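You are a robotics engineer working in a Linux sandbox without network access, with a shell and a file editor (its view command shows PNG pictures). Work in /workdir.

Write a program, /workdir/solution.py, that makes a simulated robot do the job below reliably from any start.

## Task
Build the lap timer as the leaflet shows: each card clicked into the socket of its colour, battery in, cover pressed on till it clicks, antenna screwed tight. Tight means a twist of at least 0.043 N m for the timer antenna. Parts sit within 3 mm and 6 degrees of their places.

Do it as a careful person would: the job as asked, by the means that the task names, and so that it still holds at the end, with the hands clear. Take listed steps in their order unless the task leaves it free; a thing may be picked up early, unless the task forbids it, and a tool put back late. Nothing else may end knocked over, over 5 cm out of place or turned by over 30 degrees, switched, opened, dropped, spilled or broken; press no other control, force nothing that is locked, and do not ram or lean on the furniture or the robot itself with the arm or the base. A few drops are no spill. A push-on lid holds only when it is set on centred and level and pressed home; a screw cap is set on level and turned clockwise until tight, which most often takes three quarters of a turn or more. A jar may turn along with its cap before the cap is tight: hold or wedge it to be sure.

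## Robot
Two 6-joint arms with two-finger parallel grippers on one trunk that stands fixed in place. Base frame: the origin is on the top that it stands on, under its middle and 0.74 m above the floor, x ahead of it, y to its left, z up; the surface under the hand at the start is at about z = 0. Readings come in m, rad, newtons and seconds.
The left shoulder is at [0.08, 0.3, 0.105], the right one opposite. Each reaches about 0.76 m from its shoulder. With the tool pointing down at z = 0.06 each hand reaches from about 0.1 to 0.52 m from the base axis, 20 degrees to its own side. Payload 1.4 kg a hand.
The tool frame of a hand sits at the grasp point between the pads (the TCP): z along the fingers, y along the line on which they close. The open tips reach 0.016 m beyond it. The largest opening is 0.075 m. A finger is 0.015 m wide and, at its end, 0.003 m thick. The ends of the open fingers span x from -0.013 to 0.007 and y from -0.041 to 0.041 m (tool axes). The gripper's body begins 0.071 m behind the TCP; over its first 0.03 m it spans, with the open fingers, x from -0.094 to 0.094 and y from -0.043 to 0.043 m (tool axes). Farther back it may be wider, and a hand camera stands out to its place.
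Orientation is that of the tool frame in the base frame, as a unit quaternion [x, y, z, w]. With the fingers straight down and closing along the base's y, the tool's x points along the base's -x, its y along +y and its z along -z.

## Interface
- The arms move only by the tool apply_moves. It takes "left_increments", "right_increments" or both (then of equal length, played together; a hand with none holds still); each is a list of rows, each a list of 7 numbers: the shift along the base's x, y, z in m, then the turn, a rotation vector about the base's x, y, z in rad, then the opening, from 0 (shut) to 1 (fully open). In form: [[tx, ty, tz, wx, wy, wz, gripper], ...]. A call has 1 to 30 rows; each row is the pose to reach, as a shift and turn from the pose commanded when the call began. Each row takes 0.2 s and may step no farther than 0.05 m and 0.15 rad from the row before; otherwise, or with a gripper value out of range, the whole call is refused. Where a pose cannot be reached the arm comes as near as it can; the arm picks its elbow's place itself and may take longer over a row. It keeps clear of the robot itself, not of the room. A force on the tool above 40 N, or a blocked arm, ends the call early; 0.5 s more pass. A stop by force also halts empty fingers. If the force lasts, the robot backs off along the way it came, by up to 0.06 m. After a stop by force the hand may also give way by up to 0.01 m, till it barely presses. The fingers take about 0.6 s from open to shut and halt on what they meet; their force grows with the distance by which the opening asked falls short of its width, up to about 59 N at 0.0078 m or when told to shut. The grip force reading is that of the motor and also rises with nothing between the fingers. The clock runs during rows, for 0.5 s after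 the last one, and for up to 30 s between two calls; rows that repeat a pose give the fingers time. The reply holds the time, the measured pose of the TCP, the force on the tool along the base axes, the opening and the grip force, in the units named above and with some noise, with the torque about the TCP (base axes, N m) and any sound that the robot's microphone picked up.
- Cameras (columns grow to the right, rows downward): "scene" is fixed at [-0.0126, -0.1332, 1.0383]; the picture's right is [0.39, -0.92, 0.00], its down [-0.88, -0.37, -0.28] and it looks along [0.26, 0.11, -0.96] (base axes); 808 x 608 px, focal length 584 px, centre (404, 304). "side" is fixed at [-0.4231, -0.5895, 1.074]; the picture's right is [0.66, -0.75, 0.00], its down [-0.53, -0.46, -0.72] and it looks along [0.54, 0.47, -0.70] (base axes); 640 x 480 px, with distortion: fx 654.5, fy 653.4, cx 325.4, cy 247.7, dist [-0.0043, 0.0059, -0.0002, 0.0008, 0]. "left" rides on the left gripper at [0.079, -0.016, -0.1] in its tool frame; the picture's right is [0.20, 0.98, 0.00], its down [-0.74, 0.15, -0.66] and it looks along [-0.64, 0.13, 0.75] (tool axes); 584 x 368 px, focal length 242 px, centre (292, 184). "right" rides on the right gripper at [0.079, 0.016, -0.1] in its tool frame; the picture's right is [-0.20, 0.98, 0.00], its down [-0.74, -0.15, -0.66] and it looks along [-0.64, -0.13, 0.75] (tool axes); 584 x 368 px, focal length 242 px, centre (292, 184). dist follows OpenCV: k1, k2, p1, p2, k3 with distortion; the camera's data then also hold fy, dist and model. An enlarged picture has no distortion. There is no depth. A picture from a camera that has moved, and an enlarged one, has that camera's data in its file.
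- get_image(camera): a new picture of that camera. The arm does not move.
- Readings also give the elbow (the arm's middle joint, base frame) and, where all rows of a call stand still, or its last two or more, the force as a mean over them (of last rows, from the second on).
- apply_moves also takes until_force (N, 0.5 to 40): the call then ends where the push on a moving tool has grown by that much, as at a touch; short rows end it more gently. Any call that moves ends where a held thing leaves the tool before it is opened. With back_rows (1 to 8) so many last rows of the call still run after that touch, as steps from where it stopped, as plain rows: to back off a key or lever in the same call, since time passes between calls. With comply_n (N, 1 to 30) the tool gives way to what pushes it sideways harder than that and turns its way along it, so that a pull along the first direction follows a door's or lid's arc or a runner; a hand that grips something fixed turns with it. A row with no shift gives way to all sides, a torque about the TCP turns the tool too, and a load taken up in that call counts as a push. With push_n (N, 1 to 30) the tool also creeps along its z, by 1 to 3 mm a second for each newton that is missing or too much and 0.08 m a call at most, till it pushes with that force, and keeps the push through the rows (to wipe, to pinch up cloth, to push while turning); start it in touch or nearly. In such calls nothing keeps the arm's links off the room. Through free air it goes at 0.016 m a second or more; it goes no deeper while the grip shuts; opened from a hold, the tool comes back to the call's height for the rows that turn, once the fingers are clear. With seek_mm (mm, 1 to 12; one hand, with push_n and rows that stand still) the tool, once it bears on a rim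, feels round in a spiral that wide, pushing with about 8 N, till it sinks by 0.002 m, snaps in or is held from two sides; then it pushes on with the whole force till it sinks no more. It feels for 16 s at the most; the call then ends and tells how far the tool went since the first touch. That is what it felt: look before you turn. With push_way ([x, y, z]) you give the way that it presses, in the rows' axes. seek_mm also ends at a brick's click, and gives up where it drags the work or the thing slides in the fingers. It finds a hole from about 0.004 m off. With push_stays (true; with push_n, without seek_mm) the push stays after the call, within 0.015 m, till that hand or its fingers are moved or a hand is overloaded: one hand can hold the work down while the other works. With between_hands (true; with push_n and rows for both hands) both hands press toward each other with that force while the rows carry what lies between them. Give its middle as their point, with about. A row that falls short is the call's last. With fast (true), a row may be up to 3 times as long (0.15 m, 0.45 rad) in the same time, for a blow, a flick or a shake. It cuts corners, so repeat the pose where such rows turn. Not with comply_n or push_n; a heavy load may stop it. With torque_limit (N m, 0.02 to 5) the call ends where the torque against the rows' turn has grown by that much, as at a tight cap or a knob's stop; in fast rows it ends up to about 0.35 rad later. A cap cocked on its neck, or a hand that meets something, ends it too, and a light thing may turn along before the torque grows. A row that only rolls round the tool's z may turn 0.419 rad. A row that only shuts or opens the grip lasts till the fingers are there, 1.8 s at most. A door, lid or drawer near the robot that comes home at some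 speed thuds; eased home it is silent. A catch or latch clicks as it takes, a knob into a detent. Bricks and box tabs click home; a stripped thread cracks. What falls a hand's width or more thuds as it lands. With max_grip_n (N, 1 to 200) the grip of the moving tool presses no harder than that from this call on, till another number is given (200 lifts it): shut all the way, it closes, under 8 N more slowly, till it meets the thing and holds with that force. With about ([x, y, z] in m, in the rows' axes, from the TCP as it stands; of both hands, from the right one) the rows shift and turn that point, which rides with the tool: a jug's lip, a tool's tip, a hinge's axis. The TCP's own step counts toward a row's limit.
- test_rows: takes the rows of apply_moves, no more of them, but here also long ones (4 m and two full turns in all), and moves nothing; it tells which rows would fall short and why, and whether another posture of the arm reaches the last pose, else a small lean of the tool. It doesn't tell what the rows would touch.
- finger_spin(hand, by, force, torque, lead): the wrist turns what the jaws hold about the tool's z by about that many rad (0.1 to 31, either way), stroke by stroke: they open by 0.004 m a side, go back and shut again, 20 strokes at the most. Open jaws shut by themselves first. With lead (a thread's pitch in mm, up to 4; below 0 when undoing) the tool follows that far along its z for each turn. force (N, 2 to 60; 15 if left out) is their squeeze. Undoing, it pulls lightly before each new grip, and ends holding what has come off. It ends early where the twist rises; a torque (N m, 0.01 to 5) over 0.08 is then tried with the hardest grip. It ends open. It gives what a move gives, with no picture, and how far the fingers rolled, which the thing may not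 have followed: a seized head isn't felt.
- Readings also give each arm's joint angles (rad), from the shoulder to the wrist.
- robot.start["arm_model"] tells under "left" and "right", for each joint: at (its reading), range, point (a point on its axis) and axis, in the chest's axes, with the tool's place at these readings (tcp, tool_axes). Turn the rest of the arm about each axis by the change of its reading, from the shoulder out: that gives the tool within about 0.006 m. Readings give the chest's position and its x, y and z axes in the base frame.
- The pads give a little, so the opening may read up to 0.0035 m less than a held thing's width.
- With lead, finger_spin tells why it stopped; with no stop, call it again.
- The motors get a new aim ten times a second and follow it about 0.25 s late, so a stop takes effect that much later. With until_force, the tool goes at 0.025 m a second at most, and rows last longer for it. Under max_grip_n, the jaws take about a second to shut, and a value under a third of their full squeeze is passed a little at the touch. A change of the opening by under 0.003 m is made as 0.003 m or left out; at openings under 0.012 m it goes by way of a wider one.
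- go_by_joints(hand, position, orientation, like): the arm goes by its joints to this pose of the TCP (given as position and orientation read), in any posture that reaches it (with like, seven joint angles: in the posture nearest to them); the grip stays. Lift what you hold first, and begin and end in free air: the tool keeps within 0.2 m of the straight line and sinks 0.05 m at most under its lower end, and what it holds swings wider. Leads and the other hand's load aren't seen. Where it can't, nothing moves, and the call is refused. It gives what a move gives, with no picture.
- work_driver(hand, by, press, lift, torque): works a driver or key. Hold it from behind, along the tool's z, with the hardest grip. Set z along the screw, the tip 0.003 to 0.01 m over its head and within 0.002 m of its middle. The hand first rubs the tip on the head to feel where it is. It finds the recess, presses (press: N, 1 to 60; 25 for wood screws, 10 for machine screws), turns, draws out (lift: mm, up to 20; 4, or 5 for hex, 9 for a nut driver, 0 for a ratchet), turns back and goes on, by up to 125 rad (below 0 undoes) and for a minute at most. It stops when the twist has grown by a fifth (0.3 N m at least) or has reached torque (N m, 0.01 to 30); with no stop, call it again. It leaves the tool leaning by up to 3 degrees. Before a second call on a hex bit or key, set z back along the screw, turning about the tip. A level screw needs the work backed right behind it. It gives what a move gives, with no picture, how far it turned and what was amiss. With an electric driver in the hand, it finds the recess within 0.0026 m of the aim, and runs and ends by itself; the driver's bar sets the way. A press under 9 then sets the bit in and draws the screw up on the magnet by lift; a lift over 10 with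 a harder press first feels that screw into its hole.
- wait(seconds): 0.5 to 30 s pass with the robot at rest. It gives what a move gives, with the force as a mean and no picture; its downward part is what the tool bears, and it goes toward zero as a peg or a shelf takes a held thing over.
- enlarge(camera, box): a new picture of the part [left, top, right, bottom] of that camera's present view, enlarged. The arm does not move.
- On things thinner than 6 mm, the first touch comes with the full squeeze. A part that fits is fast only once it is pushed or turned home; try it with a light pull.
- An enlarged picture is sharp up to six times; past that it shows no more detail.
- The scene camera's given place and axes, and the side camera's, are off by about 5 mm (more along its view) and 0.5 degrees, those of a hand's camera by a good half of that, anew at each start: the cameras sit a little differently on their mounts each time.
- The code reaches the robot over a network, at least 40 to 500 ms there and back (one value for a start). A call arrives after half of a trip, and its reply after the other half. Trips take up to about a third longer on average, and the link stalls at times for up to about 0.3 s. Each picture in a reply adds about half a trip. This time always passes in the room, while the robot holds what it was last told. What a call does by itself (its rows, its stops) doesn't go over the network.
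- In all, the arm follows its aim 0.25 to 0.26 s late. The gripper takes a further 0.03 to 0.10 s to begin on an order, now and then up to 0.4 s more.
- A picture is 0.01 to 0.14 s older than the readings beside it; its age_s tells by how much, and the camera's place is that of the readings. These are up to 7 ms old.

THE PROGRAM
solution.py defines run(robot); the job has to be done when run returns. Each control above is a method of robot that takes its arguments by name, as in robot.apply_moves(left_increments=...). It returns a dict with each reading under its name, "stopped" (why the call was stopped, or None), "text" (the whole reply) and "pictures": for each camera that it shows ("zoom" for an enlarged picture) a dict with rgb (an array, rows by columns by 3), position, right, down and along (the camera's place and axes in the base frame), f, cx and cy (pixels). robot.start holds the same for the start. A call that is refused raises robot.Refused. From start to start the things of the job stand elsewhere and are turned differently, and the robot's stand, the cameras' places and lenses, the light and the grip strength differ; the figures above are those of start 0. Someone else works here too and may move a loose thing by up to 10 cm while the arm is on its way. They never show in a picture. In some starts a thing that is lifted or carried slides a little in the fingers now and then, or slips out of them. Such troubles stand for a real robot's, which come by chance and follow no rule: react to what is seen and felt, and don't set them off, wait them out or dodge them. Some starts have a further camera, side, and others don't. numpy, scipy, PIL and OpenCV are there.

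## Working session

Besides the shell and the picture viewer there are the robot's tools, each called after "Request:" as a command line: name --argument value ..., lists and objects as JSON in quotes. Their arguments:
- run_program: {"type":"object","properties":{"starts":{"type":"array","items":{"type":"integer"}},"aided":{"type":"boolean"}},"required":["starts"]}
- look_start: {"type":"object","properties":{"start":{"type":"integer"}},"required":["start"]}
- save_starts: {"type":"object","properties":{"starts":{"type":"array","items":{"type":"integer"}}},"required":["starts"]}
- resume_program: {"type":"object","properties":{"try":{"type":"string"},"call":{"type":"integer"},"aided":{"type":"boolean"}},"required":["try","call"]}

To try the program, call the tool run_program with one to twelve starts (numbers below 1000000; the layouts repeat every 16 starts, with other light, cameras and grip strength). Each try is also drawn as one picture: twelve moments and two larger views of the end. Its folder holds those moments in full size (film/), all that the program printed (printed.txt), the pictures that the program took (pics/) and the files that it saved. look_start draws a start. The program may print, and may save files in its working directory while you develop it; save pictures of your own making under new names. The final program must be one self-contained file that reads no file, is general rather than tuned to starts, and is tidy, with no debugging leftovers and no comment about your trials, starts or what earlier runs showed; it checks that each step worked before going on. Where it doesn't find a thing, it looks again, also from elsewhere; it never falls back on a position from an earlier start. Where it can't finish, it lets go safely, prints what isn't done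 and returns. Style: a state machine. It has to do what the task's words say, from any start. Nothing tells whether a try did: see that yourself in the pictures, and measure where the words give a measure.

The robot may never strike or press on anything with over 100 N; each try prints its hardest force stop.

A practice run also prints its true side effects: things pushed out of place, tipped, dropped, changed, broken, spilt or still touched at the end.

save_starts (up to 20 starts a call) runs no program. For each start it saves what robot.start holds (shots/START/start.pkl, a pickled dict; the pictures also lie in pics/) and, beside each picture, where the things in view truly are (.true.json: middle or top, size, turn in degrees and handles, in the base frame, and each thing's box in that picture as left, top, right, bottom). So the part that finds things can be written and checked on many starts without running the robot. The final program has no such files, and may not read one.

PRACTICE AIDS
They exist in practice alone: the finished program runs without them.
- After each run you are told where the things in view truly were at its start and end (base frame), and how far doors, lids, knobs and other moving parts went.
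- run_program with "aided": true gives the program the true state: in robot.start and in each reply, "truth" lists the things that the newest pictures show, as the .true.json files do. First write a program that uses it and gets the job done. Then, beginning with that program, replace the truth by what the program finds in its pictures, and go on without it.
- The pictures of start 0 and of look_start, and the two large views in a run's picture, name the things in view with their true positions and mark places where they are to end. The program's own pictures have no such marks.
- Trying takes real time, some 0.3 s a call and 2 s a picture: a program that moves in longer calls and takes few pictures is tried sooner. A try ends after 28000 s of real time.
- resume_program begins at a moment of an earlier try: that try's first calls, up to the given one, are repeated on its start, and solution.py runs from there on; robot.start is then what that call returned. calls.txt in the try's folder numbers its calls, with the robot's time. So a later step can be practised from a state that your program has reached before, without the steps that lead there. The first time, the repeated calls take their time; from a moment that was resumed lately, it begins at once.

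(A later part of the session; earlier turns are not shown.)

```bash
cd /workdir && ls && wc -l src/*.py && cat build.sh && cat dev/debug.py
```

```text
__pycache__
build.sh
dev
mont.py
pics
runs
shots
solution.py
src
src_020
start0
   94 src/p1_geometry.py
  287 src/p2_vision.py
  165 src/p3_things.py
  291 src/p4_arms.py
  294 src/p5_eyes.py
  187 src/p6_plans.py
  346 src/p7_job.py
 1664 total
#!/bin/sh
cd /workdir; cat src/p*.py > solution.py; [ "$1" = final ] || cat dev/debug.py >> solution.py; python3 -m py_compile solution.py && wc -l solution.py


# ---- development hooks (not part of the final program)
import pickle, time, os, sys
np.set_printoptions(precision=3, suppress=True, linewidth=200)
DBG = dict(n=0, log=open('log.txt', 'w'), robot=None, clock=0, keep=[])
SKIP = ()
LIMIT = 3000
RESUME = None
STOP = None
def log(*a):
    print(*a, file=DBG['log'], flush=True)
def six(p): return (untwist(p) / np.repeat([MM, DEG], 3)).round(1)
_View = View.__init__
def _view_init(self, picture, gains, pose, screens=(), balls=np.zeros((0, 4))):
    _View(self, picture, gains, pose, screens, balls)
    DBG['n'] += 1; self.id = DBG['n']
    cv2.imwrite(f'v{self.id:03d}.png', picture['rgb'][..., ::-1])
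    pickle.dump(dict(pic={k: v for k, v in picture.items() if k != 'rgb'}, gains=gains, pose=pose, balls=balls, hands=[(a.width, a.tool) for a in DBG['job'].arms], screens=[(p, m) for s, p, m in screens]), open(f'v{self.id:03d}.pkl', 'wb'))
    watchdog()
View.__init__ = _view_init
class Overtime(BaseException): pass
def watchdog():
    if time.time() - DBG['t0'] > LIMIT or DBG['clock'] > 3500: raise Overtime()
_fit = fit
def fit(views, shape, guess, doubt, reach=6, others=(), enough=.85):
    t = time.time(); r = _fit(views, shape, guess, doubt, reach, others, enough)
    names = {id(t.shape): t.name for t in DBG['job'].things}
    DBG['keep'].append(dict(views=[(v.id, v.pose, bool(v.screens)) for v in views], name=names.get(id(shape), 'other'), guess=guess, freedom=doubt, reach=reach, others=[(names[id(s)], p) for s, p in others], result=tuple(r)))
    log(f'      fit#{len(DBG["keep"]) - 1}', [v.id for v in views], names.get(id(shape), 'other'), 'q %.2f n %d' % r[1:], 'moved', six(inv(guess) @ r.pose), 'at', (r.pose[:3, 3] * 1000).round(1), '%.1fs' % (time.time() - t))
    return r
_take = Arm.take
def _take2(self, reply, freely=True):
    DBG['clock'] = reply['clock']; watchdog()
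    notes = [l for l in reply['text'].split('\n') if l and not l.startswith(('left_', 'right_', 'chest', 'clock', 'stops so far')) and 'stops so far' not in l and 'joints allow' not in l]
    if notes or reply['stopped']: log('    note', self.side, reply['clock'], notes, reply['stopped'])
    return _take(self, reply, freely)
Arm.take = _take2
_play = Arm.play
def _play2(self, qs, **o):
    DBG.setdefault('plays', []).append(dict(side=self.side, clock=DBG['clock'], qs=np.array(qs), start=self.joints, other=self.other.joints, offsets=self.offsets, correction=self.correction, things=[(t.name, t.pose) for t in self.things], held=self.held and (self.held.name, self.in_hand), opening=self.opening))
    return _play(self, qs, **o)
Arm.play = _play2
_grip = Arm.grip
def _grip2(self, opening, **o):
    _grip(self, opening, **o); log('    grip', self.side, opening, '->', self.width, self.reply[self.side + '_grip_force'])
Arm.grip = _grip2
_best = Planner.best_grip
def _best2(self, part):
    g = _best(self, part); log('    grip plan', g.arm.side, 'score %.1f' % g.score, 'direct', g.direct, 'open', round(g.opening, 3), 'tilt %.0f' % (np.arccos(min(1, -g.tool[2, 2])) / DEG), g.tool[:3, 3]); return g
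Planner.best_grip = _best2
for _s in State:
    if hasattr(Job, _s.name.lower()):
        def _wrap(f, name):
            def g(self):
                log(f'{name} {self.part.name if self.part else ""} call={DBG["calls"]} t={DBG["clock"]:.0f} real={time.time() - DBG["t0"]:.0f}')
                if STOP and STOP(self, name): raise Overtime()
                dump(self, name)
                try: r = f(self)
                except Exception as e: log('  !!', repr(e)); raise
                if name == 'CALIBRATE': log('  offsets', [((a.offsets / DEG).round(1), six(a.stand)) for a in self.arms], 'timer', six(self.timer.pose))
                if name == 'SURVEY': log('  things', [(t.name, None if t.pose is None else (t.pose[:3, 3] * 1000).round().astype(int).tolist() + [round(heading(t.pose, Z) / DEG)]) for t in self.things])
                return r
            return g
        setattr(Job, _s.name.lower(), _wrap(getattr(Job, _s.name.lower()), _s.name))
ARM = 'offsets stand correction mount in_hand held_width aim opening adrift heard joints width reply'.split()
def dump(job, name):
    d = dict(state=name, clock=DBG['clock'], part=job.part and job.part.name, seat=job.seat, rolled=job.rolled, failed=job.failed and job.failed.name,
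             grip=job.grip and tuple(job.grip._replace(arm=job.grip.arm.side)),
             arms=[({k: getattr(a, k) for k in ARM}, a.held and a.held.name) for a in job.arms],
             cams=[(c.correction, c.anchored) for c in job.eyes.fixed], overview=job.eyes.overview and job.eyes.overview.id,
             things=[(t.name, t.pose, getattr(t, 'fitted', None), getattr(t, 'fallen', None)) for t in job.things])
    for a, _ in d['arms']: a['reply'] = {k: v for k, v in a['reply'].items() if k != 'pictures'}
    pickle.dump(d, open(f'state{DBG["calls"]:04d}{name}.pkl', 'wb'))
def restore(job, path):
    d = pickle.load(open(path, 'rb'))
    for name, pose, fitted, fallen in d['things'][len(job.things):]: job.things.append(make_rig() if 'rig' in name else make_leaflet())
    for t, (name, pose, fitted, fallen) in zip(job.things, d['things']):
        t.pose = pose
        if fitted is not None: t.fitted, t.fallen = fitted, fallen
    by = {t.name: t for t in job.things}; by[None] = None
    for a, (fields, held) in zip(job.arms, d['arms']): vars(a).update(fields); a.held = by[held]
    for c, (c.correction, c.anchored) in zip(job.eyes.fixed, d['cams']): pass
    job.part, job.seat, job.rolled, job.failed = by[d['part']], d['seat'], d['rolled'], d['failed'] and State[d['failed']]
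    if d['grip']: job.grip = Grip(*d['grip']); job.grip = job.grip._replace(arm=job.left if job.grip.arm == 'left' else job.right)
    f = f'{os.path.dirname(path)}/v{d["overview"]:03d}'
    if not os.path.exists(f + '.pkl'): job.eyes.overview = job.eyes.fixed[0].look(); return State[d['state']]
    v = pickle.load(open(f + '.pkl', 'rb'))
    job.eyes.overview = View(dict(v['pic'], rgb=cv2.imread(f + '.png')[..., ::-1]), v['gains'], v['pose'])
    return State[d['state']]
class Counting:
    def __init__(self, robot, start): self.r, self.start, self.Refused = robot, start, robot.Refused
    def __getattr__(self, name):
        def call(**k):
            r = getattr(self.r, name)(**k); DBG['calls'] += 1
            return r
        return call
def run(robot):
    DBG['t0'] = time.time(); DBG['calls'] = int(os.path.basename(RESUME)[5:9]) if RESUME else 0
    start = pickle.load(open(os.path.dirname(RESUME) + '/first.pkl', 'rb')) if RESUME else dict(robot.start)
    pickle.dump(start, open('first.pkl', 'wb'))
    job = DBG['job'] = Job(Counting(robot, start))
    _choose = job.choose
    def choose():
        job.parts = [p for p in job.parts if not any(k in p.name for k in SKIP)]
        return _choose()
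    job.choose = choose
    try: job.run(restore(job, RESUME) if RESUME else State.SURVEY)
    except Overtime: print('WATCHDOG')
    finally: pickle.dump(DBG['keep'], open('fits.pkl', 'wb')); pickle.dump(DBG.get('plays'), open('plays.pkl', 'wb')); log('end real', round(time.time() - DBG['t0']))
```

```bash
cd /workdir && cat src/p1*.py src/p3*.py
```

```text
"""Builds the lap timer: five cards, battery, cover and antenna.

Things are found by matching their shapes to the pictures. The cards lie flat, so the right hand picks
each one up by its edges and gives it to the left hand, which fits every part. A part that the proper
hand cannot take where it lies is first laid down elsewhere. Job, at the end, is the state machine.

Poses are 4 x 4 matrices in metres; shapes are written in millimetres.
"""
import contextlib
import enum
import functools
import itertools
from collections import Counter, namedtuple

import cv2
import numpy as np
from scipy.optimize import least_squares
from scipy.spatial import ConvexHull
from scipy.spatial.transform import Rotation

# ---------------------------------------------------------------------------------------- geometry

MM = 1e-3
DEG = np.pi / 180
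X, Y, Z = range(3)


def frame(axes=np.eye(3), origin=(0, 0, 0)):
    pose = np.eye(4)
    pose[:3, :3], pose[:3, 3] = axes, origin
    return pose


def shift(x=0., y=0., z=0.):
    """A translation given in millimetres."""
    return frame(origin=(x * MM, y * MM, z * MM))


def turn(axis, angle):
    """A rotation about X, Y or Z, or a stack of them for an array of angles."""
    i, j = (axis + 1) % 3, (axis + 2) % 3
    pose = np.tile(np.eye(4), np.shape(angle) + (1, 1))
    pose[..., i, i] = pose[..., j, j] = np.cos(angle)
    pose[..., j, i], pose[..., i, j] = np.sin(angle), -np.sin(angle)
    return pose


def inv(pose):
    return frame(pose[:3, :3].T, -pose[:3, :3].T @ pose[:3, 3])


def carry(pose, points):
    return np.asarray(points) @ np.swapaxes(pose[..., :3, :3], -1, -2) + (
        pose[:3, 3] if pose.ndim == 2 else pose[:, None, :3, 3])


def twist(six):
    """The pose for a shift and a rotation vector."""
    return frame(Rotation.from_rotvec(six[3:]).as_matrix(), six[:3])


def untwist(pose):
    return np.r_[pose[:3, 3], Rotation.from_matrix(pose[:3, :3]).as_rotvec()]


def apart(a, b):
    """Distance and angle between two poses."""
    six = untwist(inv(a) @ b)
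    return np.linalg.norm(six[:3]), np.linalg.norm(six[3:])


def blend(a, b, share):
    return a @ twist(share * untwist(inv(a) @ b))


def levelled(pose, height):
    """The pose stood exactly on whichever of its axes is nearest to upright, at the given height."""
    up = pose[:3, np.abs(pose[Z, :3]).argmax()]
    up = up * np.sign(up[Z])
    axis = np.cross(up, (0, 0, 1))
    lean = Rotation.from_rotvec(axis / np.sinc(np.arccos(min(up[Z], 1)) / np.pi)).as_matrix()
    return frame(lean @ pose[:3, :3], (*pose[:2, 3], height))


def heading(pose, up):
    """The compass direction of a pose that has the given axis upright."""
    axis = pose[:3, Y if up == X else X]
    return np.arctan2(axis[Y], axis[X])


def ramp(value, low, high):
    return np.clip((value - low) / (high - low), 0, 1)


# ------------------------------------------------------------------------------------------ things

CARD_COLOURS = ('red', 'yellow', 'green', 'blue', 'white')
SOCKET_TOP = 20.6
STUD_X = -109.5
NUT_Z, NUT_WIDTH = -34.5, 12.4  # of the antenna
LEAFLET_LEAN = .42


def socket_x(colour):
    return -66.8 + 26 * CARD_COLOURS.index(colour)


def half_width(colour):
    return 18.5 if colour == 'white' else 15


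def walls(x, y, z, thickness, paint, radius):
    """Four walls round the opening x by y."""
    long = (x[0] - thickness, x[1] + thickness)
    return [box(*spans, z, paint, radius) for spans in (
        (long, (y, y + thickness)), (long, (-y, -y - thickness)),
        ((x[0], long[0]), (-y, y)), ((x[1], long[1]), (-y, y)))]


def timer_shape():
    """The fixed base. Its x runs from the antenna's stud to the battery bay."""
    solids = [box((-130.4, 130.4), (-37.8, 37.8), (0, 4), 'grey', .3),
              box((-84.8, 103.1), (-22.1, 22.1), (4, 11), 'board', outlined=False),
              box((-121.8, -89.6), (-15.8, 15.8), (4, 7.3), 'black', .5),
              box((107.8, 121.8), (-15.8, 15.8), (4, 7.3), 'black', .5),
              lathe([(7.7, 7.8), (7.7, 17.4)], 'black', .5, STUD_X),
              lathe([(5, 17.9), (5, 21)], 'gold', x=STUD_X, outlined=False),
              lathe([(3, 21), (3, 26)], 'gold', x=STUD_X, outlined=False)]
    solids += walls((-84.8, 103.1), 22.1, (4, 16.5), 4.8, 'black', .8)
    solids += walls((-84.8, 103.1), 22.1, (11, SOCKET_TOP), 1.7, 'black', .3)
    for colour in CARD_COLOURS:
        x, y = socket_x(colour), half_width(colour) + .1
        solids.append(box((x - 5.1, x + 5.1), (-y, y), (11, SOCKET_TOP), colour, .5))
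    for end, inward in ((52.2, 1), (99.1, -1)):
        solids.append(box((end, end - 2 * inward), (-14.6, 14.6), (11, 19.7), 'black', .2))
        solids += [box((end, end + 12 * inward), (12.6 * s, 14.6 * s), (11, 19.7), 'black', .2) for s in (1, -1)]
    return Shape(solids)


def rig_shape():
    """The thrust rig of the next job: a yellow guard over a dark plate."""
    ring = [(66 * np.cos(a), 66 * np.sin(a)) for a in np.arange(17) * np.pi / 8]
    bars = [Solid([(x * k, y * k, z) for x, y in pair for k in (.94, 1.05) for z in (2, 8)], 'yellow', outlined=False)
            for pair in zip(ring, ring[1:])]
    return Shape(bars + [box((-72, 72), (-104, 104), (-100, -94), 'black', outlined=False)])


def yaws(step, span=360):
    return [turn(Z, angle * DEG) for angle in np.arange(0, span, step)]


class Thing:
    """Something on the bench. Blocks are boxes (x, y, z spans) that the hands must keep out of; it rests
    in one of the attitudes with its origin at the height."""

    def __init__(self, name, shape, blocks, attitudes, height, cell):
        self.name, self.shape, self.attitudes = name, shape, attitudes
        self.blocks, self.height, self.cell = np.array(blocks, float) * MM, height * MM, cell * MM
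        self.low, self.high = self.blocks[:, :, 0].min(0), self.blocks[:, :, 1].max(0)
        self.pose, self.tumbled, self.fitted, self.fallen = None, [], False, False

    @property
    def stances(self):
        """The groups of attitudes in which to look for it."""
        return [self.attitudes] + (self.tumbled if self.fallen else [])


class Part(Thing):
    """A thing to be fitted. Seats are its equally good final poses on the timer, which it first touches when
    it is engage mm short of them. The fingertips reach bite mm below its top; squeeze and push are in newtons.
    A part without a chamfer is tucked in corner first: it slides from so many to so many mm inside its place,
    leaning by so many degrees along and across. Taking is the left tool's pose on a part that it takes from the right hand.
    Tumbled are the groups of attitudes that it may have after a fall."""

    def __init__(self, kind, *thing, seats, engage, bite, squeeze, push, tuck=None, taking=None, tumbled=()):
        super().__init__(*thing)
        self.kind, self.seats, self.engage, self.bite = kind, seats, engage, bite
        self.squeeze, self.push, self.tuck, self.taking, self.tumbled = squeeze, push, tuck, taking, list(tumbled)


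def make_card(colour):
    """The card's x points to its connector and its z out of a labelled face."""
    y, label = half_width(colour), 'black' if colour == 'white' else 'grey'
    shape = Shape([box((-13.5, 13.5), (-y, y), (-5.5, 5.5), colour, 1.3),
                   box((-3.5, 10.4), (4 - y, y - 4), (5.3, 5.7), label),
                   box((-3.5, 10.4), (4 - y, y - 4), (-5.3, -5.7), label),
                   box((13.5, 20.9), (3 - y, y - 3), (-2, 2), 'green' if colour != 'green' else 'gold', outlined=False)])
    blocks = [((-13.5, 13.5), (-y, y), (-5.5, 5.5)), ((13.5, 20.9), (3 - y, y - 3), (-2, 2))]
    leans = [(X, (90,)), (Y, (90, -90)), (X, (30, 60, -30, -60)), (Y, (30, 60, -30, -60))]
    return Part('card', f'{colour} card', shape, blocks, yaws(15), 5.5, 2, engage=7.4, bite=9.5, squeeze=30, push=20,
                seats=[shift(socket_x(colour), 0, SOCKET_TOP + 13.5) @ turn(Y, 90 * DEG)],
                taking=shift(-13.5, -1) @ turn(Y, 90 * DEG) @ turn(Z, -90 * DEG),
                tumbled=[[shift(z=8) @ yaw @ turn(axis, angle * DEG) for yaw in yaws(20) for angle in angles]
                         for axis, angles in leans])


def make_battery():
    shape = Shape([box((-23, 23), (-12, 12), (-11, 11), 'purple', 2),
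                   box((-7, 7), (-12.2, 12.2), (-11.2, 11.2), 'white', 0)])
    return Part('battery', 'battery', shape, [((-23, 23), (-12, 12), (-11, 11))], yaws(15, 180), 11, 2.5,
                engage=8.7, bite=11, squeeze=35, push=12, tuck=(2.5, -6.5, 6, 8),
                seats=[shift(75.65, 0, 22) @ yaw for yaw in yaws(180)])


def make_cover():
    vents = [box((x - 1.5, x + 1.5), (-16, 16), (18.3, 18.7), 'dark') for k in range(6) for x in (51.5 + 7 * k, -51.5 - 7 * k)]
    shape = Shape([box((-99, 99), (-27, 27), (-18.5, 18.5), 'orange', 1)] + vents)
    return Part('cover', 'cover', shape, [((-99, 99), (-27, 27), (-18.5, 18.5))], yaws(5, 180), 18.5, 4,
                engage=4.1, bite=22, squeeze=30, push=22, tuck=(-2, 3.5, 1.2, 3.5),
                seats=[shift(9.1, 0, 35) @ yaw for yaw in yaws(180)])


def make_antenna():
    shape = Shape([lathe([(2.55, 19), (8.3, 25)], 'black'), lathe([(5.8, 24.5), (5.8, 38.5)], 'black', 2.5),
                   lathe([(2.55, -26), (2.55, 19)], 'black'),
                   lathe([(6.2, -40.5), (6.2, -28.5)], 'gold', .5), lathe([(6, -28), (3, -25)], 'gold')])
    return Part('antenna', 'antenna', shape, [((-8.3, 8.3), (-8.3, 8.3), (-41, 41))], [np.eye(4)], 45, 1.5,
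                engage=6, bite=17, squeeze=25, push=3, seats=[shift(STUD_X, 0, 61) @ yaw for yaw in yaws(20)],
                taking=shift(z=40) @ turn(Y, 180 * DEG) @ turn(Z, -90 * DEG),
                tumbled=[[shift(z=-37.7) @ yaw @ turn(Y, -88 * DEG) for yaw in yaws(6)]])


def make_timer():
    blocks = [((-130.4, 130.4), (-37.8, 37.8), (-2, 4)), ((-122, 122), (-15.8, 15.8), (4, 7.3)),
              ((-89.6, 107.8), (-26.9, 26.9), (4, SOCKET_TOP)), ((STUD_X - 8.2, STUD_X + 8.2), (-8.2, 8.2), (4, 26))]
    return Thing('timer', timer_shape(), blocks, yaws(5, 180), 2, 5)


def make_holder():
    blocks = [((-112, 112), (-26, 26), (0, 4)), ((-100, 100), (-19, 19), (4, 13))]
    return Thing('holder', Shape([box((-112.3, 112.3), (-25.7, 25.7), (0, 4), 'grey', .5)]), blocks, yaws(5, 180), 0, 5)


def make_rig():
    blocks = [((-74, 74), (-106, 106), (-100, -70)), ((-70, 70), (-94, 94), (-70, 24))]
    return Thing('thrust rig', rig_shape(), blocks, [np.eye(4)], 100, 4)


def make_leaflet():
    """A sheet that leans back from its foot."""
    blocks = [((LEAFLET_LEAN * z - 4, 200), (-222, 222), (z, z + 55)) for z in range(0, 275, 55)]
    return Thing('leaflet', None, blocks, [turn(Z, angle * DEG) for angle in range(-9, 10, 2)], 0, 6)


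def finger_solids(width):
    """Both fingers in the tool frame, for an opening in metres."""
    levels = [(14.7, -5.3, 7.5, 0, 3), (-10, -24.3, 8.3, 0, 6.4), (-40, -53, 9.2, 2.5, 17.5), (-68, -88, 11, 4, 30)]
    solids = []
    for side in (1, -1):
        rings = [[(x, side * (width / 2 / MM + y), z) for x, y in ((back, inner), (front, inner), (front - 1, outer), (back / 2, outer))]
                 for z, back, front, inner, outer in levels]
        solids += [Solid(rings[k] + rings[k + 1], 'black', outlined=k < 2) for k in range(3)]
    return solids


def hand_shape(width):
    return Shape(finger_solids(width) + [box((-90, 8), (-55, 55), (-200, -68), 'black', outlined=False)])
```

```bash
cd /workdir && cat src/p4*.py
```

```text
# -------------------------------------------------------------------------------------------- arms

LIMITS = np.array([(-2.583, 3.019), (-1.536, 2.059), (.035, 3.054), (-1.536, 1.536), (.035, 3.107), (-2.059, 2.059)])
STICTION = np.array([4, 10, 9, 4, 6, 6]) * 1e-3  # how far each joint trails its aim, rad
REST = np.array([-.8, -.6, 1.9, 1.2, 1.57, 0])
FULL_OPENING = 75 * MM
ELBOW_ROOM = 32 * MM  # the robot keeps its arms about this far apart by itself
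TIPS = 16  # mm from the tool's origin to the fingertips
STAND = np.array([((-52, 52), (-52, 52), (0, 60)), ((-45, 45), (-45, 45), (0, 900))]
                 + [((10, 110), (y - 112, y + 112), (0, 35)) for y in (300, -300)]) * MM


class Trouble(Exception):
    """A step did not work out."""


class Blocked(Trouble):
    """A hand met something before it got where it should."""


@functools.lru_cache(64)
def hand_balls(width, sign):
    """Balls (x, y, z, radius) that fill the hand, in the tool frame."""
    balls = [(x, y * max(25, width / 2 / MM + 8), -86, 22) for x in (-75, -45, -15) for y in (-1, 0, 1)]
    balls += [(-44, 0, -125, 38), (-44, 0, -170, 38),
              (92, -16 * sign, -106, 22), (55, -10 * sign, -108, 14), (22, -5 * sign, -108, 14)]
    for z in (14.5, 11, 7, 3, -1, -5, -10, -16, -24, -34, -50):
        back, front, thick = (np.interp(z, (-68, -40, -10, 14.5), edge)
                              for edge in ((-88, -53, -24.3, -6), (11, 9.2, 8.3, 7.5), (28, 17, 6.4, 3)))
        balls += [(x, side * (width / MM + thick) / 2, z, thick / 2) for side in (1, -1)
                  for x in np.linspace(back + thick / 2, front - thick / 2, 4)]
    return np.array(balls) * MM


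def surface(thing):
    """Points all over a thing's blocks, in its own frame."""
    return np.array([point for spans in thing.blocks for point in itertools.product(
        *(np.linspace(*span, 2 + int(np.ptp(span) / (20 * MM))) for span in spans))])


def gaps_to_things(balls, things):
    """How near the balls come to the robot's stand and to each of the things, up to 0.1 m."""
    gaps, balls = [], balls.reshape(-1, 4)
    for pose, blocks in [(np.eye(4), STAND)] + [(thing.pose, thing.blocks) for thing in things]:
        local, low, high = carry(inv(pose), balls[:, :3]), blocks[..., 0], blocks[..., 1]
        near = np.all((local > low.min(0) - .1) & (local < high.max(0) + .1), 1)
        outside = np.maximum(low[:, None] - local[near], local[near] - high[:, None])
        gaps.append(np.min(np.linalg.norm(np.maximum(outside, 0), axis=-1) + np.minimum(outside.max(-1), 0) - balls[near, 3], initial=.1))
    return gaps


def as_balls(points):
    return np.pad(points, ((0, 0), (0, 1)))


def gap_between(these, those):
    """The least gap between two sets of balls, posture by posture."""
    a, b = these[..., :3], np.swapaxes(those[..., :3], 1, 2)
    squares = np.sum(a ** 2, 2, keepdims=True) - 2 * a @ b + np.sum(b ** 2, 1, keepdims=True)
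    return (np.sqrt(np.maximum(squares, 0)) - these[..., 3:] - those[:, None, :, 3]).min()


class Arm:
    """One arm. Joint angles are in terms of its readings. Poses are true ones, through the joints' offsets and
    a correction: that of its stand, or one that its camera has found for the place where the hand is at work."""

    def __init__(self, robot, side, things):
        self.robot, self.side, self.things = robot, side, things
        self.sign = 1 if side == 'left' else -1
        self.other, self.rng = None, np.random.default_rng(0)
        self.offsets, self.stand, self.correction = np.zeros(6), np.eye(4), np.eye(4)
        self.held, self.in_hand, self.held_width = None, None, 0
        self.read(robot.start)
        self.mount = inv(self.forward(self.joints)) @ camera_pose(robot.start['pictures'][side])
        self.aim, self.opening, self.adrift, self.heard = self.joints, FULL_OPENING, True, ''

    # Kinematics

    def links(self, q):
        q = np.moveaxis(q, -1, 0)
        upper = shift(60, 300 * self.sign, 105) @ turn(Z, -self.sign * q[0]) @ shift(20) @ turn(Y, q[1])
        fore = upper @ shift(z=264) @ turn(Y, q[2])
        wrist = fore @ shift(-60, 0, 245) @ turn(Y, q[3])
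        cuff = wrist @ shift(z=73.9) @ turn(X, -self.sign * (q[4] - np.pi / 2))
        return upper, fore, wrist, cuff @ turn(Z, -self.sign * q[5]) @ shift(44, 0, 166.3)

    def forward(self, q):
        return self.links(q)[-1]

    def inverse(self, pose):
        cuff = pose[:3, 3] - pose[:3, :3] @ (44 * MM, 0, 166.3 * MM) - (.06, .3 * self.sign, .105)
        swing = np.arctan2(cuff[Y], cuff[X])
        axes = turn(Z, -swing) @ pose
        pitch, yaw = np.arctan2(axes[X, Z], axes[Z, Z]) % (2 * np.pi), np.arcsin(np.clip(-axes[Y, Z], -1, 1))
        axes = turn(X, -yaw) @ turn(Y, -pitch) @ axes
        out, up = np.hypot(*cuff[:2]) - .02 - .0739 * np.sin(pitch), cuff[Z] - .0739 * np.cos(pitch)
        upper, fore = .264, np.hypot(.06, .245)
        cosine = (out ** 2 + up ** 2 - upper ** 2 - fore ** 2) / (2 * upper * fore)
        bend = np.arccos(np.clip(cosine, -1, 1))
        shoulder = np.arctan2(out, up) - np.arctan2(fore * np.sin(bend), upper + fore * np.cos(bend))
        elbow = bend + np.arctan2(.06, .245) if cosine < .97 else np.nan
        return np.array([-self.sign * swing, shoulder, elbow, pitch - shoulder - elbow,
                         np.pi / 2 - self.sign * yaw, -self.sign * np.arctan2(axes[Y, X], axes[X, X])])

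    def solve(self, poses, spare=.05):
        """Joint angles for true poses, or None if one is out of reach."""
        found = []
        for pose in poses:
            found.append(self.inverse(inv(self.correction) @ pose) - self.offsets)
            if not self.spare(found[-1]) >= spare:
                return None
        return np.array(found)

    @staticmethod
    def spare(q):
        return np.minimum(q - LIMITS[:, 0], LIMITS[:, 1] - q).min()

    @property
    def tool(self):
        return self.correction @ self.forward(self.joints + self.offsets)

    # Keeping clear

    def balls(self, qs, opening=None):
        """Balls (x, y, z, radius), for each posture, that fill the hand with its load, the forearm and the upper arm."""
        upper, fore, wrist, tool = self.correction @ np.array(self.links(np.atleast_2d(qs) + self.offsets))
        hand = hand_balls(opening or self.opening or self.width, self.sign)
        if self.held:
            hand = np.vstack([hand, as_balls(carry(self.in_hand, surface(self.held)))])
        post = np.tile(shift(60, 300 * self.sign), (len(tool), 1, 1))
        groups = ([(tool, hand)],
                  [(wrist, [(0, 0, z, .046) for z in (0, .04, .074)]),
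                   (fore, [(0, 0, 0, .055)] + [(-.06, 0, z, .042) for z in (.04, .09, .14, .19)])],
                  [(upper, [(0, 0, z, .05) for z in (.05, .09, .13, .17, .21)]), (post, [(0, 0, z, .066) for z in (.03, .07, .105)])])
        return [np.concatenate([np.dstack([carry(link, np.array(balls)[:, :3]), np.tile(np.array(balls)[:, 3], (len(link), 1))])
                                for link, balls in group], 1) for group in groups]

    def gaps(self, qs, opening=None, ignore=(), alone=False):
        """The least gaps, over some postures, to each thing, the bench, the arm itself and the other arm, which
        is at rest if this one works alone. The bench counts as deeper than it is, the other arm as thicker."""
        hand, forearm, upper_arm = self.balls(qs, opening)
        balls = np.hstack([hand, forearm])
        things = [thing for thing in self.things
                  if thing.pose is not None and thing not in (self.held, self.other.held, *ignore)]
        to_other = gap_between(balls, np.hstack(self.other.balls(REST if alone else self.other.joints))) - ELBOW_ROOM
        return np.r_[gaps_to_things(balls, things), (balls[..., Z] - balls[..., 3]).min() + 4 * MM, gap_between(hand, upper_arm), to_other]

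    def clearance(self, qs, **options):
        return self.gaps(qs, **options).min()

    def spaced(self, way, step, angle=.12):
        """Postures along a chain of them, at most a step and an angle of the tool apart."""
        postures = []
        for a, b in zip(way, way[1:]):
            shares = np.linspace(0, 1, 25)
            tools = self.forward(a + shares[:, None] * (b - a))
            lengths = np.linalg.norm(np.diff(tools[:, :3, 3], axis=0), axis=1) / step
            angles = np.linalg.norm(np.diff(tools[:, :3, :3], axis=0), axis=(1, 2)) / np.sqrt(2) / angle
            effort = np.r_[0, np.cumsum(np.max([lengths, angles, np.full(24, np.abs(b - a).max() / 24 / .15)], 0) + 1e-6)]
            marks = np.linspace(0, effort[-1], int(effort[-1]) + 2)[1:]
            postures += list(a + np.interp(marks, effort, shares)[:, None] * (b - a))
        return np.array(postures)

    def route(self, goal):
        """A chain of postures to the goal that keeps clear of everything known."""
        start, rng = self.joints, self.rng
        at_ends = self.gaps([start, goal]) - MM
        need = np.minimum(at_ends, np.r_[np.full(len(at_ends) - 3, 20), 45, 10, 20] * MM)
        if np.any(self.gaps(goal) < np.r_[np.zeros(len(need) - 1), -ELBOW_ROOM] + MM):
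            raise Trouble(f'the {self.side} hand has no room where it should go')
        for attempt in range(600):
            shares = [[]] + [[.5], [.05], [.95], [.1, .9], [.3, .7]] * 120
            spread = .05 + attempt / 900
            bias = np.array([0, -1, 0, 0, 0, 0]) * spread
            stops = [np.clip(start + share * (goal - start) + bias + rng.normal(0, spread, 6) * (.7, .6, .6, .6, .4, .4),
                             LIMITS[:, 0] + .05, LIMITS[:, 1] - .05) for share in shares[attempt]]
            way = [start, *stops, goal]
            if all(np.all(self.gaps(self.spaced(way, *fineness)) >= need) for fineness in ((.06, .5), (.01, .1))):
                return way
        raise Trouble(f'there is no free way for the {self.side} hand')

    # Moving

    def read(self, reply):
        self.reply = reply
        pose = frame(Rotation.from_quat(reply[f'{self.side}_orientation']).as_matrix(), reply[f'{self.side}_position'])
        self.joints, self.width = self.inverse(pose), reply[f'{self.side}_width']

    def take(self, reply, freely=True):
        """Takes in a reply, and tells why the arm stopped early, if it did. Unless it ran freely, its aim is no
        longer known exactly."""
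        self.read(reply)
        self.heard += ''.join(line for line in reply['text'].splitlines() if line.startswith('heard'))
        stopped = reply['stopped'] or ('out of reach' if 'out of reach' in reply['text'] else None)
        if stopped or not freely:
            self.aim, self.adrift = self.joints, True
        if self.held and self.opening == 0 and self.width < min(self.held_width - 5 * MM, self.held_width / 2):
            part, self.held = self.held, None
            part.pose, part.fallen = None, True
            raise Trouble(f'the {part.name} slipped from the {self.side} hand')
        return stopped

    def play(self, qs, **options):
        """Runs through postures as rows. Tells why it stopped early, if it did."""
        for first in range(0, len(qs), 30):
            origin, batch = self.forward(self.aim), np.array(qs[first:first + 30])
            rows = [[*(pose[:3, 3] - origin[:3, 3]).tolist(),
                     *Rotation.from_matrix(pose[:3, :3] @ origin[:3, :3].T).as_rotvec().tolist(),
                     float(min(self.opening / FULL_OPENING, 1))] for pose in self.forward(batch)]
            reply = self.robot.apply_moves(**{f'{self.side}_increments': rows}, **options)
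            self.aim = batch[-1]
            stopped = self.take(reply, freely='push_n' not in options)
            if stopped:
                return stopped
        return None

    def grip(self, opening, **options):
        self.opening = opening
        self.play([self.aim] * (7 if opening == 0 else 2), **options)

    def push(self, force, rows=10, **options):
        """Bears straight down."""
        self.play([self.aim] * rows, push_n=force, push_way=[0, 0, -1], **options)

    def ease_off(self):
        """Takes a push off, which would otherwise drive the hand on as it lets go."""
        self.push(1, rows=6)
        self.regain_aim()

    def regain_aim(self):
        """Makes the aim known again by sending the arm to where it is."""
        q = np.clip(self.joints, LIMITS[:, 0] + .02, LIMITS[:, 1] - .02)
        pose = self.forward(q)
        with contextlib.suppress(self.robot.Refused):
            if self.adrift:
                self.take(self.robot.go_by_joints(hand=self.side, position=pose[:3, 3].tolist(), like=np.insert(q, 2, 0).tolist(),
                                                  orientation=Rotation.from_matrix(pose[:3, :3]).as_quat().tolist()))
                self.aim, self.adrift = q, False

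    def travel(self, goal):
        """Goes to a posture through free air."""
        for _ in range(3):
            self.regain_aim()
            stopped = self.play(self.spaced([self.aim] + self.route(goal)[1:], .025 if self.held else .04))
            if stopped not in (None, 'out of reach'):
                raise Trouble(f'the {self.side} arm was stopped: {stopped}')
            if np.abs(self.joints - goal).max() < .05:
                return
            self.adrift = True
        raise Trouble(f'the {self.side} arm did not get where it should')

    def rest(self, swing=REST[0]):
        """Folds up out of the way."""
        goal = np.r_[swing, REST[1:]]
        if np.abs(self.joints - goal).max() > .05:
            self.travel(goal)
        self.correction = self.stand

    def line(self, start, target, step):
        distance, angle = apart(start, target)
        count = int(max(distance, .1 * angle) / step) + 1
        qs = self.solve([blend(start, target, k / count) for k in range(1, count + 1)], spare=.005)
        if qs is None:
            raise Trouble(f'the {self.side} hand cannot reach')
        return qs

    def glide(self, *targets, step=8 * MM, boldness=.7):
        """Goes straight from pose to pose, each joint's aim running ahead by what its friction holds back."""
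        joints, aims = self.joints, [self.aim]
        for start, target in zip((self.tool, *targets), targets):
            qs = self.line(start, target, step)
            way, lead, joints = qs[-1] - joints, aims[-1] - joints, qs[-1]
            wanted = np.sign(way) * np.clip(lead * np.sign(way), boldness * STICTION, 2 * STICTION)
            qs = np.where(np.abs(way) > .0015, qs + wanted, qs - way + .3 * np.clip(lead, -STICTION, STICTION))
            aims += [*self.spaced([aims[-1], qs[0]], .04), *qs[1:]]
        return self.play(aims[1:])

    def settle(self, target, tolerance=MM, point=np.eye(4)):
        """Glides, less boldly each time, until the readings put a point of the tool within the tolerance."""
        for boldness in np.geomspace(.7, .15, 8):
            distance, angle = apart(self.tool @ point, target @ point)
            if distance < tolerance and angle < tolerance / (60 * MM):
                return
            stopped = self.glide(target, boldness=boldness)
            if stopped:
                raise Trouble(f'the {self.side} hand was stopped: {stopped}')
            tolerance *= 1.08
        if apart(self.tool, target)[0] > 4 * MM:
            raise Blocked(f'the {self.side} hand is blocked')
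```

```bash
cd /workdir && cat src/p6*.py
```

```text
# ------------------------------------------------------------------------------------------- plans

DOWN = turn(Y, np.pi)
HOVER = 40  # mm above a grip from which the hand looks and comes down
MEETING = twist(np.array([.3, .025, 0, -.87, 2, -.87]))  # a left tool that the right hand can easily bring things to
STANDOFF = 45  # mm between the hands before and after a part changes over

# Tool is where the hand closes, on a part of that width; direct tells that the part need not be laid down again.
Grip = namedtuple('Grip', 'score arm tool in_hand width opening direct')


def stroke(pose, heights):
    return [shift(z=height) @ pose for height in heights]


def lead_in(part):
    """How high above its seat a part is carried in, mm."""
    return 25 if part.kind == 'antenna' else 48


class Planner:
    """Chooses grips and places that the arms reach without touching anything else."""

    def __init__(self, left, right, timer, things):
        self.left, self.right, self.timer, self.things = left, right, timer, things
        self.rng, self.avoided = np.random.default_rng(0), []

    def avoid(self, grip):
        """Counts against a grip that has not worked."""
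        self.avoided.append(grip)

    def seat_for(self, part, in_hand):
        """The seat that the left hand reaches best with a part held like this, or None."""
        options = []
        for seat in part.seats:
            tool = self.timer.pose @ seat @ inv(in_hand)
            qs = self.left.solve(stroke(tool, (-3, lead_in(part))), spare=.04)
            if qs is not None and (part.kind != 'antenna' or tool[:3, X] @ self.timer.pose[:3, X] < .3):
                hand, _, upper_arm = self.left.balls(qs, opening=30 * MM)
                room = gap_between(hand, upper_arm)
                options += [(50 * min(room, .04) - np.abs(qs[:, 5]).max(), seat)] * int(room > 2 * MM)
        return self.timer.pose @ max(options, key=lambda option: option[0])[1] if options else None

    def is_direct(self, arm, part, in_hand):
        """Whether a part held like this can go on toward its seat without being laid down."""
        if arm is self.right:
            taking = np.eye(4) if part.taking is None else in_hand @ part.taking
            return abs(taking[Y, X]) > .9 and taking[X, Z] < -.8 and taking[Z, Z] < .1
        if part.kind == 'card':
            square = in_hand[Z, X] > .9 and abs(in_hand[Y, Z]) > .9
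        elif part.kind == 'antenna':
            square = -in_hand[Z, Z] > .99
        else:
            square = -in_hand[Z, Z] > .95 and abs(in_hand[Y, Y]) > .9 and abs(in_hand[X, 3]) < 12 * MM
        return square and self.seat_for(part, in_hand) is not None

    @staticmethod
    def tool_poses(part, pose, plain):
        """Ways to close on a resting part from above: (cost, tool, the part's pose once held, width)."""
        level = levelled(pose, pose[Z, 3])
        leans = apart(level, pose)[1] > 4 * DEG
        up = np.abs(level[Z, :3]).argmax()
        low, high = part.blocks[0].T
        bite = min(part.bite * MM, high[up] - low[up] - 1.5 * MM)
        slides = {'card': (4.5,), 'cover': (0,) if plain else (0, -30, 30)}.get(part.kind, (0,))
        by_knob, by_nut = part.kind == 'antenna' and up == Z, part.kind == 'antenna' and up != Z
        for base, yaw in itertools.product((pose, level) if leans else (level,), yaws(20 if by_knob else 90)):
            axes = base[:3, :3] @ level[:3, :3].T @ (turn(Z, heading(level, up)) @ yaw @ DOWN)[:3, :3]
            closing = np.abs(axes[:, Y] @ base[:3, :3]).argmax()
            width = (part.high - part.low)[closing]
            if width > FULL_OPENING - 12 * MM:
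                continue
            for slide, tilt, rise in itertools.product(slides, (0,) if plain else (0, -12, 12, -24, 24, -34, 34), (0,) if plain else (0, 2, 4)):
                middle = (part.low + part.high) / 2
                if closing != X and up != X:
                    middle[X] = slide * MM
                if by_nut:
                    middle[Z], width = NUT_Z * MM, NUT_WIDTH * MM
                pad = frame(axes, carry(base, middle)) @ turn(Y, tilt * DEG)
                reach = max(6.7 * np.cos(tilt * DEG) + 6.5 * abs(np.sin(tilt * DEG)), TIPS - 9) * MM
                lift = (part.high - part.low)[up] / 2 - bite + reach + rise * MM
                tool = frame(origin=-lift * axes[:, Z]) @ pad @ shift(-1, 0, -9)
                cost = .04 * abs(tilt) + .6 * rise + .03 * abs(slide) + .7 * (closing == X and not by_knob) + leans * (base is level)
                yield cost, tool, base, width

    def grips(self, part, pose, arms, plain=False, direct_only=False):
        found = []
        for cost, tool, base, width in self.tool_poses(part, pose, plain):
            for arm in arms:
                qs = arm.solve(stroke(tool, (0, 8, 20, HOVER)))
                direct = qs is not None and self.is_direct(arm, part, inv(tool) @ base)
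                if qs is None or direct_only and not direct:
                    continue
                for gap, extra in ((7 * MM, 0), (3.5 * MM, 1)):
                    room = arm.clearance(qs, opening=width + 2 * gap, ignore=[part], alone=True) / MM
                    room = min(room, arm.clearance(qs[-1], opening=width + 2 * gap, ignore=[part], alone=True) / MM / 3)
                    if room > .5:
                        score = min(room, 5) + min(arm.spare(qs), .2) * 5 - cost - extra + 4 * direct * (room > 1.2)
                        found.append(Grip(score, arm, tool, inv(tool) @ base, width, width + 2 * gap, direct))
                    if room > 4:
                        break
        return found

    def best_grip(self, part):
        """The best grip, with a leaning toward one that a hand is already over."""
        def merit(grip):
            distance, angle = apart(grip.arm.tool, shift(z=HOVER) @ grip.tool)
            tried = sum(other.arm is grip.arm and np.all(np.less(apart(other.tool, grip.tool), (15 * MM, 10 * DEG))) for other in self.avoided)
            return grip.score + (distance < 30 * MM and angle < 20 * DEG) - 3 * tried

        grips = self.grips(part, part.pose, (self.left, self.right))
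        if not grips:
            raise Trouble(f'no hand can get at the {part.name}')
        return max(grips, key=merit)

    def free_place(self, arm):
        """Where the arm can set down what it holds so that it can be taken up directly: the tool's pose."""
        part, rng, options = arm.held, self.rng, []
        others = [thing for thing in self.things if thing.pose is not None and thing is not part]
        resting = frame(levelled(DOWN @ arm.in_hand, 0)[:3, :3])
        topples = part.kind == 'card' and abs(resting[Z, Z]) < .5
        if topples:
            resting = turn(X, 40 * DEG) @ resting
        resting[Z, 3] = -carry(resting, surface(part))[:, Z].min()
        for attempt in range(3000):
            place = frame(origin=(rng.uniform(.1, .42), rng.uniform(-.2, .2), 0))
            pose = place @ turn(Z, rng.uniform(-np.pi, np.pi)) @ resting
            tool = pose @ inv(arm.in_hand)
            room = min(gaps_to_things(as_balls(carry(pose, surface(part))), others))
            qs = arm.solve(stroke(tool, (0, 15, HOVER)), spare=.1) if room > (30 if topples else 12) * MM else None
            if qs is None or arm.clearance(qs[1:], alone=True) < 8 * MM:
                continue
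            grips = [] if topples else self.grips(part, pose, (self.left, self.right), plain=True, direct_only=True)
            merit = max((grip.score for grip in grips), default=-20 * abs(place[Y, 3]))
            options.append((merit + 50 * min(room, .04) - 2 * apart(tool, arm.tool)[0], tool))
            if len(options) > 150 or len(options) > 40 and max(option[0] for option in options) > 10:
                break
        if not options:
            raise Trouble(f'there is no place to lay the {part.name} down')
        return max(options, key=lambda option: option[0])[1]

    def meeting(self):
        """Postures of the right and the left arm for passing what the right hand holds."""
        left, right, rng, options = self.left, self.right, self.rng, []
        for _ in range(1500):
            taking = shift(*rng.uniform((-70, -70, 65), (40, 80, 140))) @ MEETING @ twist(np.r_[0, 0, 0, rng.normal(0, .25, 3)])
            giving = taking @ inv(right.in_hand @ right.held.taking)
            rights = right.solve([giving, giving @ shift(z=-STANDOFF)], spare=.1)
            lefts = left.solve([taking @ shift(z=-STANDOFF), taking], spare=.1)
            if rights is None or lefts is None or min(right.clearance(rights, alone=True), left.clearance(lefts, alone=True)) < 18 * MM:
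                continue
            options.append((min(right.spare(rights), left.spare(lefts), .3) - 3 * taking[Z, 3], rights[0], lefts[0]))
            if len(options) == 60:
                break
        if not options:
            raise Trouble('there is no room for the hands to meet')
        return max(options, key=lambda option: option[0])[1:]

    def tucks(self, part, seat):
        """Ways for the left tool, the roomiest first, that dip one corner of the part past the rim, slide it into
        its place and then level the part."""
        left, (inward, beyond, along, across), options = self.left, part.tuck, []
        place = frame(self.timer.pose[:3, :3], seat[:3, 3])
        steps = (1, inward, -3), (1, inward, 3.5), (1, beyond, 4), (0, .6 * beyond, 4.5)
        for side in (1, -1):
            corner = frame(origin=(part.high[X], side * part.high[Y], part.low[Z]))
            way = [place @ shift(-offset, -side * offset, part.engage - depth) @ corner @ turn(Y, lean * along * DEG)
                   @ turn(X, -side * lean * across * DEG) @ inv(corner) @ inv(place) @ seat @ inv(left.in_hand)
                   for lean, offset, depth in steps]
            qs = left.solve(way, spare=.02)
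            if qs is not None:
                options.append((left.gaps(qs)[-2:].min(), way))
        return [way for room, way in sorted(options, key=lambda option: -option[0]) if room > 0]

    def lookout(self, part, seat):
        """A posture from which the right camera sees a seat from the battery's end, or None."""
        if part.kind == 'antenna':
            return None
        bearing = heading(self.timer.pose, Z) / DEG
        found = vantages(self.right, seat[:3, 3], (.18, .45), (bearing - 35, bearing + 35), (28, 42), count=60)
        tucks = self.tucks(part, seat)[:1] if part.tuck else []
        tools = stroke(seat @ inv(self.left.in_hand), (0, 35)) + [way[0] for way in tucks]
        busy = np.hstack(self.left.balls(self.left.solve(tools, spare=0)))
        found = [q for q in found if gap_between(busy, np.hstack(self.right.balls(q))) > ELBOW_ROOM + 25 * MM]
        return min(found, key=lambda q: apart(self.right.forward(q) @ self.right.mount, seat)[0], default=None)
```

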